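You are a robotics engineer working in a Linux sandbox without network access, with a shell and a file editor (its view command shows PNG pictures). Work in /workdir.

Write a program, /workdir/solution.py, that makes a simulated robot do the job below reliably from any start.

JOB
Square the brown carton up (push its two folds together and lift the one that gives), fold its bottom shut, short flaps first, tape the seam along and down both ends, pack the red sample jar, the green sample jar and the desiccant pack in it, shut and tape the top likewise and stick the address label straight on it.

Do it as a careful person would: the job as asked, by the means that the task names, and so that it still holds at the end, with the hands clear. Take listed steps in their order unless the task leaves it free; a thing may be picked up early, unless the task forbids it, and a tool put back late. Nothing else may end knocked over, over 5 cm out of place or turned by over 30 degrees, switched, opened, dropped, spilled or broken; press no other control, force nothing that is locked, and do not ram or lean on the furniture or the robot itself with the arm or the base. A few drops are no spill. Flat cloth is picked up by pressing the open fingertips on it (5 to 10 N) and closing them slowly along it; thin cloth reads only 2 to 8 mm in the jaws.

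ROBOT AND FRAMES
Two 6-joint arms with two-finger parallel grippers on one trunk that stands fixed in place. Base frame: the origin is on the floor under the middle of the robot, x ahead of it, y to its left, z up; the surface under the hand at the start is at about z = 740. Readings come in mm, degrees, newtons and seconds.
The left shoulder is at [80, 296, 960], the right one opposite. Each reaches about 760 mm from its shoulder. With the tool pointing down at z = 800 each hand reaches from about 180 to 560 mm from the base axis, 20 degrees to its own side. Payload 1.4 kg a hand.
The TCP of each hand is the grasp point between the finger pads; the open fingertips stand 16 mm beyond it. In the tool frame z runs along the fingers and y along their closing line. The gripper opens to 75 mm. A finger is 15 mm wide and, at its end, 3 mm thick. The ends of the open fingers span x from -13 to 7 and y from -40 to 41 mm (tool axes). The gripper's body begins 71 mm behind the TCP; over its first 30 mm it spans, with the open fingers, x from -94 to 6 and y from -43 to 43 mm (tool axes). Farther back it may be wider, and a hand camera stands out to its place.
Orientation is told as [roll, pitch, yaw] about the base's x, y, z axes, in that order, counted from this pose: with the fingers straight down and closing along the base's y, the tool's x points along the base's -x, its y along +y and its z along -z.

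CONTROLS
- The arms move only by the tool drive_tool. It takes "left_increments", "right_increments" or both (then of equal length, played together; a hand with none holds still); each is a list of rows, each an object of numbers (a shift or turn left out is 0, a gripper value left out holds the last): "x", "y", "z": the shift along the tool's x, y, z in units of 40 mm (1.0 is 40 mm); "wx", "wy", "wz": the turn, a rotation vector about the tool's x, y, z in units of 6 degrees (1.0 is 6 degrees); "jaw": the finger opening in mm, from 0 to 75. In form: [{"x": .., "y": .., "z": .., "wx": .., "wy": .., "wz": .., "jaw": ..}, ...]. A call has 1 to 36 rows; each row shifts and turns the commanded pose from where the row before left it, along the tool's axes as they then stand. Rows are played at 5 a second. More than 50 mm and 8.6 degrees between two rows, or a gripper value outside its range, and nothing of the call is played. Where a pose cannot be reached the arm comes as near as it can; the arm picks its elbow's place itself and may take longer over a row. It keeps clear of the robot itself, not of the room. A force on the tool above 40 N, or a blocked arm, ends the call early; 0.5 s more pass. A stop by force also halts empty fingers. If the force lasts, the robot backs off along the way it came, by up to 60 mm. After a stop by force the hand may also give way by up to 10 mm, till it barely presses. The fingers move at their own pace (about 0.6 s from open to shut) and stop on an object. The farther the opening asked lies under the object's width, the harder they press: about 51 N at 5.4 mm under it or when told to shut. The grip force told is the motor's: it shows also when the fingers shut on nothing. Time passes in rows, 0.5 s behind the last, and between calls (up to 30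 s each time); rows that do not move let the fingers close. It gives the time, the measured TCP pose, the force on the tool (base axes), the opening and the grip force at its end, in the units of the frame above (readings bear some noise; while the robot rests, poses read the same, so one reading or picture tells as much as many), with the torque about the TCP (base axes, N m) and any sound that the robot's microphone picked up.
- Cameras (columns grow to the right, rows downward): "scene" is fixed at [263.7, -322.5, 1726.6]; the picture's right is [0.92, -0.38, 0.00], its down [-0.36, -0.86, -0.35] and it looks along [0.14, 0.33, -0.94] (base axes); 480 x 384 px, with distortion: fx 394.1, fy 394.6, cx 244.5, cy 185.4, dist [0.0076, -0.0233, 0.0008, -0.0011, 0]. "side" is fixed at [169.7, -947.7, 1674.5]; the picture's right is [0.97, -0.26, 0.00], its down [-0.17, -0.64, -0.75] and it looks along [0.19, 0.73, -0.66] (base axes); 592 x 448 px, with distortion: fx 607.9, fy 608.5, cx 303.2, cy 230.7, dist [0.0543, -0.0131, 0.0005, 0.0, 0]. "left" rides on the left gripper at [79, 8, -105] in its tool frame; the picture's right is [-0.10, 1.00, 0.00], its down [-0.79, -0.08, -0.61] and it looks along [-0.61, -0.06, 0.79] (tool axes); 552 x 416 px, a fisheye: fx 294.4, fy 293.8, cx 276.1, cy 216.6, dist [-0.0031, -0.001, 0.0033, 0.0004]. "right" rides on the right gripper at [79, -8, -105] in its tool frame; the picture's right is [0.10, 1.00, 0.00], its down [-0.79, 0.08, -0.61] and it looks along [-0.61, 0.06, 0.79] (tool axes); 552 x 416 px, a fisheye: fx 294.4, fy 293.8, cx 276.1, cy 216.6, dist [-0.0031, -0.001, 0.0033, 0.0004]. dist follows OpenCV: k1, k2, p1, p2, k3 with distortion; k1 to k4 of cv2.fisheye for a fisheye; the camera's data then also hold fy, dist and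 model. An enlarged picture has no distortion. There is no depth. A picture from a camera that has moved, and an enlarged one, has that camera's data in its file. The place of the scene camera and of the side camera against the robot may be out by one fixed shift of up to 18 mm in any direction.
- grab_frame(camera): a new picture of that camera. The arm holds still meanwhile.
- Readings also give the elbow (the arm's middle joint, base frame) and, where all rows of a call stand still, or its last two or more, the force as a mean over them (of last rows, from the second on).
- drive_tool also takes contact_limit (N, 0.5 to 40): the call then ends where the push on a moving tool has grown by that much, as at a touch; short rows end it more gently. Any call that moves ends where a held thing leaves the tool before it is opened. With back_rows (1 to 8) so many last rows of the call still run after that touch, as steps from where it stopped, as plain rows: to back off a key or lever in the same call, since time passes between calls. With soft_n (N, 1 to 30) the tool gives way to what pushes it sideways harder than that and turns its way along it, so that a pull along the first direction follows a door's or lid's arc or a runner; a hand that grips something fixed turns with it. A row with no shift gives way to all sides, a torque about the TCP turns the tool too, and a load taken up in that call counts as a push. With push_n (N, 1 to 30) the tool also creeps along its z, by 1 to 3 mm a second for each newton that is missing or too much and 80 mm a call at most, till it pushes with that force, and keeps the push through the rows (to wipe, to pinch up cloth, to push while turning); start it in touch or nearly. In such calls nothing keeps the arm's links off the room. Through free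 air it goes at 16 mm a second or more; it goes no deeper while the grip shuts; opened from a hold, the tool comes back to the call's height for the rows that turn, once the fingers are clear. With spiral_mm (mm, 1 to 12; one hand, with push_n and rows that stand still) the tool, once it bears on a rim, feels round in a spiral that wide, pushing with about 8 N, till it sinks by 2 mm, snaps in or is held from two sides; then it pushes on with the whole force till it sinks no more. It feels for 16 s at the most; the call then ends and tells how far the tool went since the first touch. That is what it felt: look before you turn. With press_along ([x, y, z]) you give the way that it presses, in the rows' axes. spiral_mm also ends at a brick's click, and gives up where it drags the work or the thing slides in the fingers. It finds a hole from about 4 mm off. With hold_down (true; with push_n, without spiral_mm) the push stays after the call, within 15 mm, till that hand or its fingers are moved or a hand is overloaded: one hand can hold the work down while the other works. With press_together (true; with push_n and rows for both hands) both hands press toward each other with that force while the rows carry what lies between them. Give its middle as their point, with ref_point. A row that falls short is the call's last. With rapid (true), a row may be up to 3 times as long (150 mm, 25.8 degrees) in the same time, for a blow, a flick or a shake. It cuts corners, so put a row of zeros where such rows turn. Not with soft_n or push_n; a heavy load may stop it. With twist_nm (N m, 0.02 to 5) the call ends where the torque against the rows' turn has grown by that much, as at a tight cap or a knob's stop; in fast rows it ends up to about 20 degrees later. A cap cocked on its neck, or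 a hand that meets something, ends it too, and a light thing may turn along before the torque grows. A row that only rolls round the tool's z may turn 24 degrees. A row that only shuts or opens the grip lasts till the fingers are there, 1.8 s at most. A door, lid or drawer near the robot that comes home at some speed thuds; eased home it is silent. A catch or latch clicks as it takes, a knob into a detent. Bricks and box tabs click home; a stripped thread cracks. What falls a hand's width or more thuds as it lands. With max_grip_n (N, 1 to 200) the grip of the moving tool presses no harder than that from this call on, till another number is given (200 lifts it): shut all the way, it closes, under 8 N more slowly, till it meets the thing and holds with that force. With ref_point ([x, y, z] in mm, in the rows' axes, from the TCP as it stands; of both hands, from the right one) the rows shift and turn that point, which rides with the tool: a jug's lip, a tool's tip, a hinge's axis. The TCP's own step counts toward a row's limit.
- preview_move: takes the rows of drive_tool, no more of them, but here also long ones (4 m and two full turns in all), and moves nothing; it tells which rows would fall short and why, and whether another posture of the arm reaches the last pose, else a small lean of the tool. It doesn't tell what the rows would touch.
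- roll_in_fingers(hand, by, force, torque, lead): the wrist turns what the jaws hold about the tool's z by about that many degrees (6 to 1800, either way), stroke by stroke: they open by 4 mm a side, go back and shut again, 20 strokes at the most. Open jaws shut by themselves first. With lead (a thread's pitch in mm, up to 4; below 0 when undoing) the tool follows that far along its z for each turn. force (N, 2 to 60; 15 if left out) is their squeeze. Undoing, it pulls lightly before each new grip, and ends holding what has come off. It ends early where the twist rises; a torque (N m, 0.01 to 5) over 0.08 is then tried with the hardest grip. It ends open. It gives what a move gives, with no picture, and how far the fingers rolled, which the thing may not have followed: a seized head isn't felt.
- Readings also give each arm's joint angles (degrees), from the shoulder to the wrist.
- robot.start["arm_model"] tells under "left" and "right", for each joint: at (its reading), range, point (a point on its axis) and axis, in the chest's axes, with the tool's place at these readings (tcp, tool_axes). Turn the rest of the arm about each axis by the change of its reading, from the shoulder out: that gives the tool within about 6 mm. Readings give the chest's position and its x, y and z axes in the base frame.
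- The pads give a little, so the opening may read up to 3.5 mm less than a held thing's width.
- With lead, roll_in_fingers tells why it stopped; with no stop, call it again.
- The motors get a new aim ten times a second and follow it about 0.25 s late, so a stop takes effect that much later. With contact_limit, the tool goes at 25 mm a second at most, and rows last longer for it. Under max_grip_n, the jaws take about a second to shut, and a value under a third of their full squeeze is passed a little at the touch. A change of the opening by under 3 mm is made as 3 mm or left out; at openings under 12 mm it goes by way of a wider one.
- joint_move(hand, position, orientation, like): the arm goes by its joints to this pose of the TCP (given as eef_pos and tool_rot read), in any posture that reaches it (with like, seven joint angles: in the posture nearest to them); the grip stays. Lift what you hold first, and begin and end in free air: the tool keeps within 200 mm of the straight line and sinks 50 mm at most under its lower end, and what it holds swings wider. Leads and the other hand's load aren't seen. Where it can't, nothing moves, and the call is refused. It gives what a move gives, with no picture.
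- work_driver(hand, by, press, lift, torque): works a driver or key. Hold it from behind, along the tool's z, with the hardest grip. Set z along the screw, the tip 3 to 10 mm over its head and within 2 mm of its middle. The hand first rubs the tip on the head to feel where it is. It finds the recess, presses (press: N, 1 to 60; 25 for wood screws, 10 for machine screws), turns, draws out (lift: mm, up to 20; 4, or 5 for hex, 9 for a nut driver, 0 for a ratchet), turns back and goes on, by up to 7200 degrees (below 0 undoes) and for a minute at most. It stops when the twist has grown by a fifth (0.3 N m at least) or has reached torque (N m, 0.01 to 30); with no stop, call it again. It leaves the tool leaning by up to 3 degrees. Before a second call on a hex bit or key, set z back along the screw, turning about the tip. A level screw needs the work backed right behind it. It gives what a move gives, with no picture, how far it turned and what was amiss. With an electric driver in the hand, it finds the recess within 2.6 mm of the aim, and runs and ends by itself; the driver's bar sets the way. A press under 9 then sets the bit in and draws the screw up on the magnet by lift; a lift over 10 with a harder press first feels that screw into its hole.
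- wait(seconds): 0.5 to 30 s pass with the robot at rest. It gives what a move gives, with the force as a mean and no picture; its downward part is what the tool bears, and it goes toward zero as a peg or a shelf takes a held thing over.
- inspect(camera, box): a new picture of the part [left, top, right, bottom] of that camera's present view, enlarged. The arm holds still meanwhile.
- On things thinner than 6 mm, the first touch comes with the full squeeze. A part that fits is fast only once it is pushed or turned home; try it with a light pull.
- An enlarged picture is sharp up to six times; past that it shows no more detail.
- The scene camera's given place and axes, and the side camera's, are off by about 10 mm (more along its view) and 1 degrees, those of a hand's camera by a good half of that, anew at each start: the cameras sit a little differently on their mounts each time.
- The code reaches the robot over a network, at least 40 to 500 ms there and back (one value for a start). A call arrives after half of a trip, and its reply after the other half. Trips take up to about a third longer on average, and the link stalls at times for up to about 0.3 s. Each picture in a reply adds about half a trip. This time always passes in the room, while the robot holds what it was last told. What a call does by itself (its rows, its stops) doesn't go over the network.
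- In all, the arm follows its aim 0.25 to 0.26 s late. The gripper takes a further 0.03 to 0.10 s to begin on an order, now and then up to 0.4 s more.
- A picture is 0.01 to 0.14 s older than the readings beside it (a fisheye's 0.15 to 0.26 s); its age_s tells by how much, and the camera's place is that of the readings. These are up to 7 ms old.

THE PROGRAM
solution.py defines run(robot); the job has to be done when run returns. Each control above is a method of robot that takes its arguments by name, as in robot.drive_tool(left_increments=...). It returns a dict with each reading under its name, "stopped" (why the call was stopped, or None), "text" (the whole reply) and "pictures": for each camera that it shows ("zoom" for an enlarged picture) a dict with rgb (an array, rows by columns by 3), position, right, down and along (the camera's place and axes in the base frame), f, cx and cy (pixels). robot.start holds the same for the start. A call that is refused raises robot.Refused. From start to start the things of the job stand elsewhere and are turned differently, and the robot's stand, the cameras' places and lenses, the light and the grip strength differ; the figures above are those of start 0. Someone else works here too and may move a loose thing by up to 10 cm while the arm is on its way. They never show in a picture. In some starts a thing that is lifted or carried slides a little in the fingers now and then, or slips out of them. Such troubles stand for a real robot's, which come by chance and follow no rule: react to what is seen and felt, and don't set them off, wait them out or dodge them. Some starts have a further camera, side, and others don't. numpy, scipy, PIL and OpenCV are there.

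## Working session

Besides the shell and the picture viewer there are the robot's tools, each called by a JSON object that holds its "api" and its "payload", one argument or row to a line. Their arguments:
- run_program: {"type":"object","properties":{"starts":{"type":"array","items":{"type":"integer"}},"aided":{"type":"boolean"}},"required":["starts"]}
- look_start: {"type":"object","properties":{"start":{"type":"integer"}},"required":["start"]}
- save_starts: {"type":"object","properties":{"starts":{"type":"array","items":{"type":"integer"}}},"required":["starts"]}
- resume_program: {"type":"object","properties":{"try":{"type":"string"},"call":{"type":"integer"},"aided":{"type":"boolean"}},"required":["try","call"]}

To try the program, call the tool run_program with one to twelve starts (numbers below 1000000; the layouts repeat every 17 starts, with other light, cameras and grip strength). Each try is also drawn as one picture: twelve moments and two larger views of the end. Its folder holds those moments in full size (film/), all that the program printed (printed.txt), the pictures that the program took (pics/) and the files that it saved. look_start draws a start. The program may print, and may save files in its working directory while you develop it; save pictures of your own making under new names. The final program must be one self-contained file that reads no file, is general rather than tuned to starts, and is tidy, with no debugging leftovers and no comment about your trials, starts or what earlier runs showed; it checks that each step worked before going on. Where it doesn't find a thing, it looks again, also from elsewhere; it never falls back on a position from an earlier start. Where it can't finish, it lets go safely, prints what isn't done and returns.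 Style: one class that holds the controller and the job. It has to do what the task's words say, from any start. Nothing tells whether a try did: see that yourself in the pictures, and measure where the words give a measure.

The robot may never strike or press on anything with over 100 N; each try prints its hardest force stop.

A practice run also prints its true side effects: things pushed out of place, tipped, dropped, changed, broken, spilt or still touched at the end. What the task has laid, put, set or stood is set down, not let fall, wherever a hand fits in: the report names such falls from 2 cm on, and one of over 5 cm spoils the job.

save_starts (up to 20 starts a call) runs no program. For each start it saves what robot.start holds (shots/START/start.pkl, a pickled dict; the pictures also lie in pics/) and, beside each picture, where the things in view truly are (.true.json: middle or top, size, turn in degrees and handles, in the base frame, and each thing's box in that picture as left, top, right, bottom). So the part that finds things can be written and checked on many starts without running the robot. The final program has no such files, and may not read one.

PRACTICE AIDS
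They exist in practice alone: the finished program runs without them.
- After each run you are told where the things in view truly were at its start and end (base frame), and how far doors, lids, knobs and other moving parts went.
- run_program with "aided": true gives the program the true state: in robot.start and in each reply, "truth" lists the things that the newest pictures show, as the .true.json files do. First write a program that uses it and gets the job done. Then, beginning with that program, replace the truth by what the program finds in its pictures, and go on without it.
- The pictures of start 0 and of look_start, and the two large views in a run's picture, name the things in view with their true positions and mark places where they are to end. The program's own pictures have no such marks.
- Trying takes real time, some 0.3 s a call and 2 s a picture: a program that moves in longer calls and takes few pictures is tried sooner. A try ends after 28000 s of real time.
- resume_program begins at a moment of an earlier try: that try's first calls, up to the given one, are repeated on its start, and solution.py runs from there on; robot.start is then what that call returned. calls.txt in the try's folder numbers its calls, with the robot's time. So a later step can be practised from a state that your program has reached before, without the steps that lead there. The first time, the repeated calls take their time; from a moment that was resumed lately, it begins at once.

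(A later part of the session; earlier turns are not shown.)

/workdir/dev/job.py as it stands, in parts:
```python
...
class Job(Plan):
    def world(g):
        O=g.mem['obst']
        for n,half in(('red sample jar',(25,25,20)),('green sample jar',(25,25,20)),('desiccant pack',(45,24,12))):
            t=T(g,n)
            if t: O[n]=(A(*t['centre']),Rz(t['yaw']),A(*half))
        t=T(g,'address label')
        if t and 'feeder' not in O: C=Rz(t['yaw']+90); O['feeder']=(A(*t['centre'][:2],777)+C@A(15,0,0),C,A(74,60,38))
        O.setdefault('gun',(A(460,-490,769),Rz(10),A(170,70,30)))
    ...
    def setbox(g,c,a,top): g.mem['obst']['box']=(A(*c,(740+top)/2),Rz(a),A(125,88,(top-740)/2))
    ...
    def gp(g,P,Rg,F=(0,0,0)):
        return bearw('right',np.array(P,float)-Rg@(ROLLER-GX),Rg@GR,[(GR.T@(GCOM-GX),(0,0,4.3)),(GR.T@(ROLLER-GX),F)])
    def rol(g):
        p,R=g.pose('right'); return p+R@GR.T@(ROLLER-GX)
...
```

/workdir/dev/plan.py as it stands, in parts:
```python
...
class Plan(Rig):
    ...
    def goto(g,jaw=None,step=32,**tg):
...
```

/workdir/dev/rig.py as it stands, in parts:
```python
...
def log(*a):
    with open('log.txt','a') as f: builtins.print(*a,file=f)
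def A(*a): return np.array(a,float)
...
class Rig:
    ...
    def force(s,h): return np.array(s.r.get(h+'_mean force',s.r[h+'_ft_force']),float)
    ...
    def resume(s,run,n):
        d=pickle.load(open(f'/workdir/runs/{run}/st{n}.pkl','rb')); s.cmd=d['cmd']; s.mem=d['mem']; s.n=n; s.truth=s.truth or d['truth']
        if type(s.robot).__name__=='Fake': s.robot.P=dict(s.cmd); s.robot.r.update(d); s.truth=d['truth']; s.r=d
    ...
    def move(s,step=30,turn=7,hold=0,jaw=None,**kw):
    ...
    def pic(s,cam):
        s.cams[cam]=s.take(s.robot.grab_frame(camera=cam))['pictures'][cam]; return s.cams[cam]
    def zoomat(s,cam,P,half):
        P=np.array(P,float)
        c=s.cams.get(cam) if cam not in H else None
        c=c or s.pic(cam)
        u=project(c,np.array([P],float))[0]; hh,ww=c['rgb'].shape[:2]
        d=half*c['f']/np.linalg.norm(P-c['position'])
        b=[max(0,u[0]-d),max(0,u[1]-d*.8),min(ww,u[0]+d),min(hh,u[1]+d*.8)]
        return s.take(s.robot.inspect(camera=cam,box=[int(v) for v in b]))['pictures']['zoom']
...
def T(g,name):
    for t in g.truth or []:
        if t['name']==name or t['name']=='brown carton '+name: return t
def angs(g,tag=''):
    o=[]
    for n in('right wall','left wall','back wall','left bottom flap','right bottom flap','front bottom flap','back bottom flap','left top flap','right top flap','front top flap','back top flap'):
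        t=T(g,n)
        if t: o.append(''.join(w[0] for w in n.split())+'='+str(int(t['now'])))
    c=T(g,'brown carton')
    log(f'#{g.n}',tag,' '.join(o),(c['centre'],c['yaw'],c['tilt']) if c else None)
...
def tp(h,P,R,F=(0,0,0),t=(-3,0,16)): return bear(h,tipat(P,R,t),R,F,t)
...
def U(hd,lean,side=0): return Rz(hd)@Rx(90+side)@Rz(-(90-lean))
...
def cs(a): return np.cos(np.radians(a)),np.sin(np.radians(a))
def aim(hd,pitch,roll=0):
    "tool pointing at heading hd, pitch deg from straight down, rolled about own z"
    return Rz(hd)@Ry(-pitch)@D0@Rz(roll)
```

View /tmp/m.png

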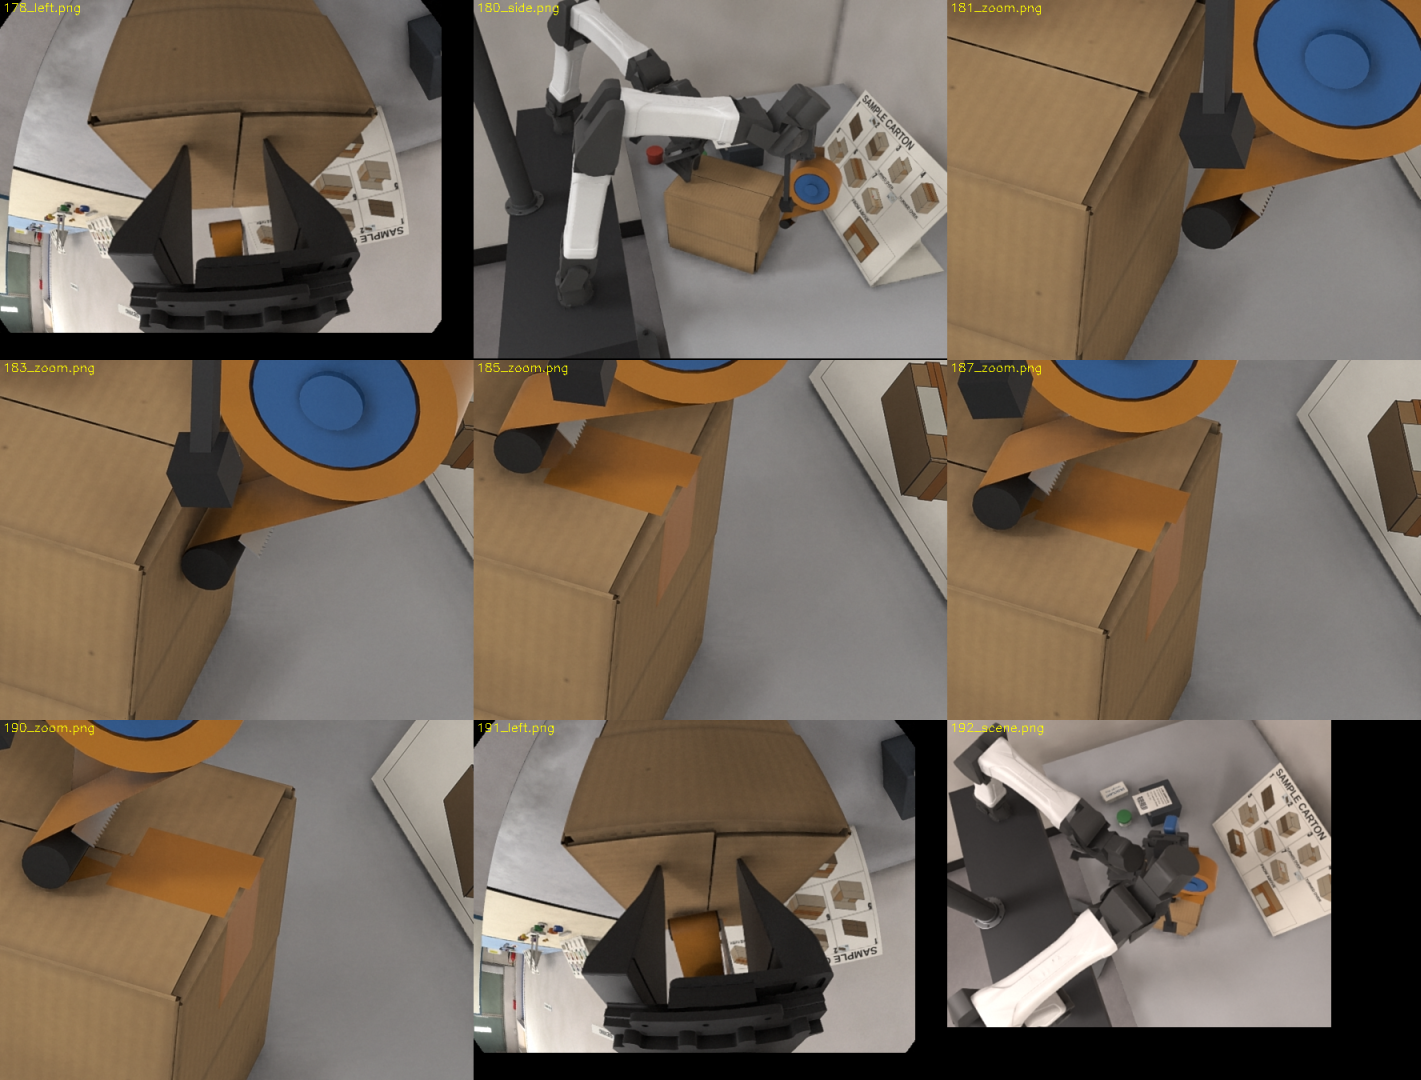

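```bash
cd /workdir
cat > solution.py <<'E'
import sys; sys.path.insert(0,'/workdir/dev')
from job import *
def run(robot):
    g=Job(robot); g.resume('037_start0',138); g.world(); g.mem.update(fc=A(418,-124),fa=-38)
    c,a,zt=A(418,-124),-38,925.4; C=Rz(a); W=lambda *p:A(*c,zt)+C@A(*p); b=A(-8,13,0)
    def P(x,z,lean,F=(0,0,0)): return g.gp(W(x,0,z)+C@b,U(a,lean),C@A(*F))
    def see(x=None,z=0):
        log(C.T@(g.rol()-W(0,0,0)),g.force('right'))
        if x is not None: g.zoomat('side',W(x,0,z),130); angs(g)
    g.move(right=P(155,-60,8),step=12); see()
    g.move(right=[P(131,-60,8),P(131,-60,8,(-2.5,0,0))],step=6,hold=2); see()
    g.move(right=P(131,-5,8,(-2.5,0,0)),step=6); see()
    g.move(right=[P(118.4+12*cs(k)[0],12*cs(k)[1],8+k/9,(-2.5*cs(k)[0],0,-4*cs(k)[1])) for k in(0,30,60,90)],step=6); see()
    g.move(right=P(45,12,15,(0,0,-4)),step=6); see(90,-10); g.pic('left')
    R=C@aim(0,32); g.move(left=[tp('left',W(-75,0,0),R),tp('left',W(-85,0,30),R),tp('left',W(-140,60,60),R)],step=12); see(0,0)
    g.setbox(c,a,930); RL=C@aim(-80,40)
    g.goto(left=tp('left',W(-10,130,60),RL),jaw=0)
    g.move(right=[P(0,12,25,(0,0,-4)),P(-95,12,50,(0,0,-4))],step=10); see(0,0)
    g.move(left=[tp('left',W(40,55,30),RL),tp('left',W(40,55,0),RL),tp('left',W(40,55,0),RL,(0,0,-12))],step=12); g.pic('side')
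    g.move(right=[P(-118.4-12*cs(k)[1],12*cs(k)[0],55+k/9,(2.5*cs(k)[1],0,-4*cs(k)[0])) for k in(0,30,60,90)],step=6); see()
    g.move(right=P(-131,-58,65,(2.5,0,0)),step=6); see(-120,-20); g.pic('side')
    g.move(right=P(-131,-58,35,(3,0,0)),step=6,turn=4); see(-120,-20)
    g.move(right=P(-175,-58,35),step=8); see(-120,-20); g.pic('side'); g.pic('scene')
E
python3 dev/dry.py; grep -i -E "coll|turn by|UNRE|ROUTE" /tmp/dry/log.txt
```

```text
UNREACHABLE left [450.4  19.  969. ] [ 27.   62.5  13.8 104.6  50.  -91.3]
  File "/workdir/dev/dry.py", line 26, in <module>
    try: runpy.run_path('/workdir/solution.py')['run'](f)
         ~~~~~~~~~~~~~~~~~~~~~~~~~~~~~~~~~~~~~~~~~~~~~^^^
  File "/workdir/solution.py", line 17, in run
    g.goto(left=tp('left',W(-10,130,60),RL),jaw=0)
    ~~~~~~^^^^^^^^^^^^^^^^^^^^^^^^^^^^^^^^^^^^^^^^
  File "/workdir/dev/plan.py", line 59, in goto
    Qs=g.route(h,goal); P=[]
  File "/workdir/dev/plan.py", line 36, in route
    if m<.5: log('UNREACHABLE',h,goal[0],q1); raise RuntimeError('unreachable')
                                              ^^^^^^^^^^^^^^^^^^^^^^^^^^^^^^^^^
RuntimeError: unreachable

calls 9 margins {'left': np.float64(41.54798034976257), 'right': np.float64(39.441216133411324)}
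UNREACHABLE left [450.4  19.  969. ] [ 27.   62.5  13.8 104.6  50.  -91.3]
```

```bash
cd /workdir; ls dev runs | head -80; wc -l dev/*.py; cat solution.py
```

```text
dev:
__pycache__
col.py
dry.py
go.sh
job.py
kin.py
mont.py
ov.py
plan.py
rig.py
show.sh
vis.py

runs:
002_start2
003_start2
004_start2
005_start0
006_start0
007_start0
008_start0
009_start0
010_start0
011_start0
012_start0
013_start0
014_start0
015_start0
016_start0
017_start0
018_start0
019_start0
020_start0
021_start0
022_start0
023_start0
024_start0
025_start0
026_start0
027_start0
028_start0
029_start0
030_start0
031_start0
032_start0
033_start0
034_start0
035_start1
036_start1
037_start0
038_start0
   35 dev/col.py
   29 dev/dry.py
  147 dev/job.py
   65 dev/kin.py
   14 dev/mont.py
   26 dev/ov.py
   69 dev/plan.py
  145 dev/rig.py
   31 dev/vis.py
  561 total
import sys; sys.path.insert(0,'/workdir/dev')
from job import *
def run(robot):
    g=Job(robot); g.resume('037_start0',138); g.world(); g.mem.update(fc=A(418,-124),fa=-38)
    c,a,zt=A(418,-124),-38,925.4; C=Rz(a); W=lambda *p:A(*c,zt)+C@A(*p); b=A(-8,13,0)
    def P(x,z,lean,F=(0,0,0)): return g.gp(W(x,0,z)+C@b,U(a,lean),C@A(*F))
    def see(x=None,z=0):
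        log(C.T@(g.rol()-W(0,0,0)),g.force('right'))
        if x is not None: g.zoomat('side',W(x,0,z),130); angs(g)
    g.move(right=P(155,-60,8),step=12); see()
    g.move(right=[P(131,-60,8),P(131,-60,8,(-2.5,0,0))],step=6,hold=2); see()
    g.move(right=P(131,-5,8,(-2.5,0,0)),step=6); see()
    g.move(right=[P(118.4+12*cs(k)[0],12*cs(k)[1],8+k/9,(-2.5*cs(k)[0],0,-4*cs(k)[1])) for k in(0,30,60,90)],step=6); see()
    g.move(right=P(45,12,15,(0,0,-4)),step=6); see(90,-10); g.pic('left')
    R=C@aim(0,32); g.move(left=[tp('left',W(-75,0,0),R),tp('left',W(-85,0,30),R),tp('left',W(-140,60,60),R)],step=12); see(0,0)
    g.setbox(c,a,930); RL=C@aim(-80,40)
    g.goto(left=tp('left',W(-10,130,60),RL),jaw=0)
    g.move(right=[P(0,12,25,(0,0,-4)),P(-95,12,50,(0,0,-4))],step=10); see(0,0)
    g.move(left=[tp('left',W(40,55,30),RL),tp('left',W(40,55,0),RL),tp('left',W(40,55,0),RL,(0,0,-12))],step=12); g.pic('side')
    g.move(right=[P(-118.4-12*cs(k)[1],12*cs(k)[0],55+k/9,(2.5*cs(k)[1],0,-4*cs(k)[0])) for k in(0,30,60,90)],step=6); see()
    g.move(right=P(-131,-58,65,(2.5,0,0)),step=6); see(-120,-20); g.pic('side')
    g.move(right=P(-131,-58,35,(3,0,0)),step=6,turn=4); see(-120,-20)
    g.move(right=P(-175,-58,35),step=8); see(-120,-20); g.pic('side'); g.pic('scene')
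```

```bash
cd /workdir; cat dev/kin.py dev/rig.py
```

```text
import numpy as np, pickle
from scipy.spatial.transform import Rotation as Rot
D0=np.diag([-1.,1,-1])
def rpy2R(r): return Rot.from_euler('xyz',r,degrees=True).as_matrix()@D0
def R2rpy(R): return Rot.from_matrix(R@D0).as_euler('xyz',degrees=True)
def rot(ax,deg):
    ax=np.asarray(ax,float); return Rot.from_rotvec(ax/np.linalg.norm(ax)*np.radians(deg)).as_matrix()
def fk_model(m,q):
    R=np.eye(3);t=np.zeros(3)
    for a,p,q0,qq in zip(m['axis'],m['point'],m['at'],q):
        if np.linalg.norm(a)<.5: continue
        Rj=rot(a,qq-q0); p=np.array(p)
        t=R@(p-Rj@p)+t; R=R@Rj
    return R@np.array(m['tcp'])+t, R@np.array(m['tool_axes']).T

SG={'left':-1,'right':1}
LO=np.array([-148,-88,2,-88,2,-118.]);HI=np.array([173,118,175,88,178,118.])
def Rx(a):
    c,s=np.cos(np.radians(a)),np.sin(np.radians(a));return np.array([[1,0,0],[0,c,-s],[0,s,c]])
def Ry(a):
    c,s=np.cos(np.radians(a)),np.sin(np.radians(a));return np.array([[c,0,s],[0,1,0],[-s,0,c]])
def Rz(a):
    c,s=np.cos(np.radians(a)),np.sin(np.radians(a));return np.array([[c,-s,0],[s,c,0],[0,0,1]])
def fk(h,q,pts=False):
    "q: six angles"
    g=SG[h]; R=Rz(g*q[0]); p0=np.array([60,-300*g,960.])+R@[20,0,0]
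    R=R@Ry(q[1]); p1=p0+R@[0,0,264]
    R=R@Ry(q[2]); p2=p1+R@[-60,0,245]
    R=R@Ry(q[3]); p3=p2+R@[0,0,74]
    R=R@Rx(g*(q[4]-90))@Rz(g*q[5]); p4=p3+R@[44,0,166.3]
    return (p4,R,[p0,p1,p2,p3]) if pts else (p4,R)
def ik(h,p,R):
    "returns q, margin (deg; <0 unreachable)"
    g=SG[h]; w=np.asarray(p)-R@[44,0,166.3]-[60,-300*g,960]
    a=np.degrees(np.arctan2(w[1],w[0])); M=Rz(-a)@R; z=M[:,2]
    t=np.degrees(np.arctan2(z[0],z[2])); 
    if t<-60:t+=360
    b=-np.degrees(np.arcsin(np.clip(z[1],-1,1)))
    N=(Ry(t)@Rx(b)).T@M; c=np.degrees(np.arctan2(N[1,0],N[0,0]))
    r=np.hypot(w[0],w[1])-20-74*np.sin(np.radians(t)); zz=w[2]-74*np.cos(np.radians(t))
    d=np.hypot(r,zz); l=np.hypot(245,60)
    ce=(d*d-264**2-l*l)/(2*264*l); e=np.degrees(np.arccos(np.clip(ce,-1,1)))
    q2=np.degrees(np.arctan2(r,zz)-np.arctan2(l*np.sin(np.radians(e)),264+l*np.cos(np.radians(e))))
    q3=e+np.degrees(np.arctan2(60,245))
    q=np.array([g*a,q2,q3,t-q2-q3,90+g*b,g*c])
    m=min((q-LO).min(),(HI-q).min(),(264+l-d)/1.0)
    return q,m
def q6(r,h): 
    q=r[h+'_joint angles']; return np.array([q[0],q[1],q[3],q[4],q[5],q[6]])
if __name__=='__main__':
    np.set_printoptions(precision=2,suppress=True)
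    for s in (0,3):
      st=pickle.load(open(f'/workdir/shots/{s}/start.pkl','rb'))
      for h in('left','right'):
        m=st['arm_model'][h]
        for k in range(2):
            q=np.random.uniform([-60,-20,30,-80,10,-110],[60,80,140,80,170,110])
            p,R=fk_model(m,[q[0],q[1],0,*q[2:]]); p2,R2=fk(h,q)
            print(p+[0,0,960]-p2,abs(R-R2).max(),ik(h,p2,R2)[0]-q)
def jac(h,q):
    p,R=fk(h,q);J=np.zeros((6,6))
    for i in range(6):
        d=np.array(q,float);d[i]+=1e-3;p2,R2=fk(h,d)
        J[:3,i]=(p2-p)/1000/np.radians(1e-3);J[3:,i]=Rot.from_matrix(R2@R.T).as_rotvec()/np.radians(1e-3)
    return J
import numpy as np, cv2, time, pickle, builtins
from kin import *
np.set_printoptions(precision=1,suppress=True,linewidth=200)
H=('left','right')
def log(*a):
    with open('log.txt','a') as f: builtins.print(*a,file=f)
def A(*a): return np.array(a,float)
def frame(z,y=None,x=None):
    z=np.asarray(z,float);z=z/np.linalg.norm(z)
    if y is not None:
        y=np.asarray(y,float);y=y-z*(y@z);y/=np.linalg.norm(y);x=np.cross(y,z)
    else:
        x=np.asarray(x,float);x=x-z*(x@z);x/=np.linalg.norm(x);y=np.cross(z,x)
    return np.c_[x,y,z]
def ang(A,B): return np.degrees(Rot.from_matrix(A.T@B).magnitude())
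def lerp(a,b,t): return a[0]+(b[0]-a[0])*t, a[1]@Rot.from_rotvec(Rot.from_matrix(a[1].T@b[1]).as_rotvec()*t).as_matrix()
class Rig:
    def __init__(s,robot,cmd=None):
        s.robot=robot; s.mem={}; s.n=0; s.r=robot.start; s.cmd={h:s.pose(h) for h in H}; s.truth=robot.start.get('truth'); s.cams=dict(robot.start.get('pictures',{}))
    def pose(s,h): return np.array(s.r[h+'_eef_pos'],float),rpy2R(s.r[h+'_tool_rot'])
    def force(s,h): return np.array(s.r.get(h+'_mean force',s.r[h+'_ft_force']),float)
    def take(s,r):
        if 'left_eef_pos' in r: s.r=r
        if r.get('truth'): s.truth=r['truth']
        s.n=getattr(s,'n',0)+1; s.save()
        return r
    def save(s): pickle.dump({k:v for k,v in s.r.items() if k not in('pictures',)}|{'truth':s.truth,'cmd':s.cmd,'mem':s.mem},open(f'st{s.n}.pkl','wb'))
    def resume(s,run,n):
        d=pickle.load(open(f'/workdir/runs/{run}/st{n}.pkl','rb')); s.cmd=d['cmd']; s.mem=d['mem']; s.n=n; s.truth=s.truth or d['truth']
        if type(s.robot).__name__=='Fake': s.robot.P=dict(s.cmd); s.robot.r.update(d); s.truth=d['truth']; s.r=d
    def st(s,h,tag=''):
        tag=f'#{s.n} {tag}'
        p,R=s.pose(h);c=s.cmd[h]
        log(f"{tag} t={s.r['time_s']} {h[0]} p={p} e={p-c[0]} er={np.degrees(Rot.from_matrix(R@c[1].T).as_rotvec())} F={s.force(h)} w={s.r[h+'_grip_width']} {(s.r['stopped'] or '')[:70]}")
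    def play(s,paths,jaw=None,**kw):
        "paths: hand -> list of poses"
        n=len(next(iter(paths.values())))
        for h,P in paths.items():
            for p,R in P:
                q,m=ik(h,p,R)
                if m<0.5: log('UNREACHABLE',h,p,R2rpy(R),q); raise RuntimeError('unreachable')
        for i in range(0,n,36):
            args={}
            for h,P in paths.items():
                a=s.cmd[h];rows=[]
                for b in P[i:i+36]:
                    row=dict(zip(('x','y','z','wx','wy','wz'),map(float,[*(a[1].T@(b[0]-a[0])/40),*(np.degrees(Rot.from_matrix(a[1].T@b[1]).as_rotvec())/6)])))
                    j=jaw.get(h) if isinstance(jaw,dict) else jaw
                    if j is not None: row['jaw']=float(j)
                    rows.append(row);a=b
                args[h+'_increments']=rows
            r=s.take(s.robot.drive_tool(**args,**kw))
            if 'out of reach' in r['text']: log('SHORT',r['text'][r['text'].find('out of reach')-11:][:200].split('\n')[0])
            if r['stopped']:
                log('STOP',r['stopped'])
                for h in paths: s.cmd[h]=s.pose(h)
                s.save(); return r
            for h,P in paths.items(): s.cmd[h]=P[i:i+36][-1]
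            s.save()
        return r
    def move(s,step=30,turn=7,hold=0,jaw=None,**kw):
        "left/right: a pose or a list of poses"
        tg={h:kw.pop(h) for h in H if h in kw}
        tg={h:(t if isinstance(t,list) else [t]) for h,t in tg.items()}
        paths={h:[] for h in tg}; cur=dict(s.cmd)
        for k in range(len(next(iter(tg.values())))):
            w={h:(cur[h][0] if t[k][0] is None else np.array(t[k][0],float),cur[h][1] if t[k][1] is None else t[k][1]) for h,t in tg.items()}
            n=max(int(np.ceil(max(np.linalg.norm(t[0]-cur[h][0])/step-1e-6,ang(t[1],cur[h][1])/turn-1e-6,1))) for h,t in w.items())
            for h in w: paths[h]+=[lerp(cur[h],w[h],(i+1)/n) for i in range(n)]; cur[h]=w[h]
        for h in tg: paths[h]+=[cur[h]]*hold
        return s.play(paths,jaw,**kw)
    def rel(s,h,d,**kw): return s.move(**{h:(s.cmd[h][0]+d,None)},**kw)
    def jaw(s,h,w,n=3,**kw):
        return s.take(s.robot.drive_tool(**{h+'_increments':[{'jaw':float(w)}]*n},**kw))
    def jmove(s,h,p,R):
        q,m=ik(h,p,R)
        if m<.5: log('UNREACHABLE',h,p,q); raise RuntimeError('unreachable')
        r=s.take(s.robot.joint_move(hand=h,position=[float(v) for v in p],orientation=[float(v) for v in R2rpy(R)],like=[float(v) for v in (q[0],q[1],0,*q[2:])]))
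        s.cmd[h]=(np.array(p,float),R); s.save(); return r
    def pic(s,cam):
        s.cams[cam]=s.take(s.robot.grab_frame(camera=cam))['pictures'][cam]; return s.cams[cam]
    def zoomat(s,cam,P,half):
        P=np.array(P,float)
        c=s.cams.get(cam) if cam not in H else None
        c=c or s.pic(cam)
        u=project(c,np.array([P],float))[0]; hh,ww=c['rgb'].shape[:2]
        d=half*c['f']/np.linalg.norm(P-c['position'])
        b=[max(0,u[0]-d),max(0,u[1]-d*.8),min(ww,u[0]+d),min(hh,u[1]+d*.8)]
        return s.take(s.robot.inspect(camera=cam,box=[int(v) for v in b]))['pictures']['zoom']
def project(c,P):
    X=(P-c['position'])@np.c_[c['right'],c['down'],c['along']]
    K=np.array([[c['f'],0,c['cx']],[0,c.get('fy',c['f']),c['cy']],[0,0,1]])
    if c.get('model')=='fisheye':
        r=np.hypot(X[:,0],X[:,1]);t=np.arctan2(r,X[:,2]);k=c['dist']
        t=t*(1+k[0]*t**2+k[1]*t**4+k[2]*t**6+k[3]*t**8)
        return X[:,:2]*(t/np.maximum(r,1e-9))[:,None]*[K[0,0],K[1,1]]+K[:2,2]
    return cv2.projectPoints(X.reshape(-1,1,3),np.zeros(3),np.zeros(3),K,np.array(c.get('dist',[0.]*5),float))[0].reshape(-1,2)
def T(g,name):
    for t in g.truth or []:
        if t['name']==name or t['name']=='brown carton '+name: return t
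def angs(g,tag=''):
    o=[]
    for n in('right wall','left wall','back wall','left bottom flap','right bottom flap','front bottom flap','back bottom flap','left top flap','right top flap','front top flap','back top flap'):
        t=T(g,n)
        if t: o.append(''.join(w[0] for w in n.split())+'='+str(int(t['now'])))
    c=T(g,'brown carton')
    log(f'#{g.n}',tag,' '.join(o),(c['centre'],c['yaw'],c['tilt']) if c else None)
KJ=np.array([80,80,80,10,10,10.])
def bear(h,p,R,F,at=(0,0,16),M=(0,0,0)):
    "pose to command so that the tool stands at p,R while it pushes with F at the tool point at"
    q,m=ik(h,p,R); F=np.array(F,float)
    w=np.r_[F,np.cross(R@np.array(at,float)/1000,F)+M]
    return fk(h,q+np.degrees(jac(h,q).T@w/KJ))
def tipat(P,R,tip=(-3,0,16)): return np.array(P,float)-R@np.array(tip,float)
def tip(g,h,t=(-3,0,16)):
    p,R=g.pose(h); return p+R@np.array(t,float)
def tp(h,P,R,F=(0,0,0),t=(-3,0,16)): return bear(h,tipat(P,R,t),R,F,t)
def jgo(g,step=35,turn=7.5,hold=0,jaw=None,**kw):
    "joint-space interpolation played as rows"
    tg={h:kw.pop(h) for h in H if h in kw}; Q={}
    for h,t in tg.items():
        q,m=ik(h,*t)
        if m<.5: log('UNREACHABLE',h,t[0],q); raise RuntimeError('unreachable')
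        Q[h]=(ik(h,*g.cmd[h])[0],q)
    n=1
    while True:
        P={h:[fk(h,a+(b-a)*i/n) for i in range(n+1)] for h,(a,b) in Q.items()}
        if all(np.linalg.norm(a[0]-b[0])<=step and ang(a[1],b[1])<=turn for p in P.values() for a,b in zip(p,p[1:])): break
        n+=1
    return g.play({h:p[1:]+[p[-1]]*hold for h,p in P.items()},jaw,**kw)
def bearw(h,p,R,loads):
    "loads: (tool point, force that the tool exerts there)"
    q,m=ik(h,p,R); w=np.zeros(6)
    for at,F in loads: F=np.array(F,float); w+=np.r_[F,np.cross(R@np.array(at,float)/1000,F)]
    return fk(h,q+np.degrees(jac(h,q).T@w/KJ))
GG=Ry(-25)@D0; ROLLER=A(235.5,-32.5,0); GCOM=A(115,10,0)
def U(hd,lean,side=0): return Rz(hd)@Rx(90+side)@Rz(-(90-lean))
def gunp(P,Rg,F=(0,0,0)):
    R=Rg@GG; return bearw('right',np.array(P,float)-Rg@ROLLER,R,[(GG.T@GCOM,(0,0,4.3)),(GG.T@ROLLER,F)])
def roller(g):
    p,R=g.pose('right'); return p+R@GG.T@ROLLER
def cs(a): return np.cos(np.radians(a)),np.sin(np.radians(a))
def aim(hd,pitch,roll=0):
    "tool pointing at heading hd, pitch deg from straight down, rolled about own z"
    return Rz(hd)@Ry(-pitch)@D0@Rz(roll)
```

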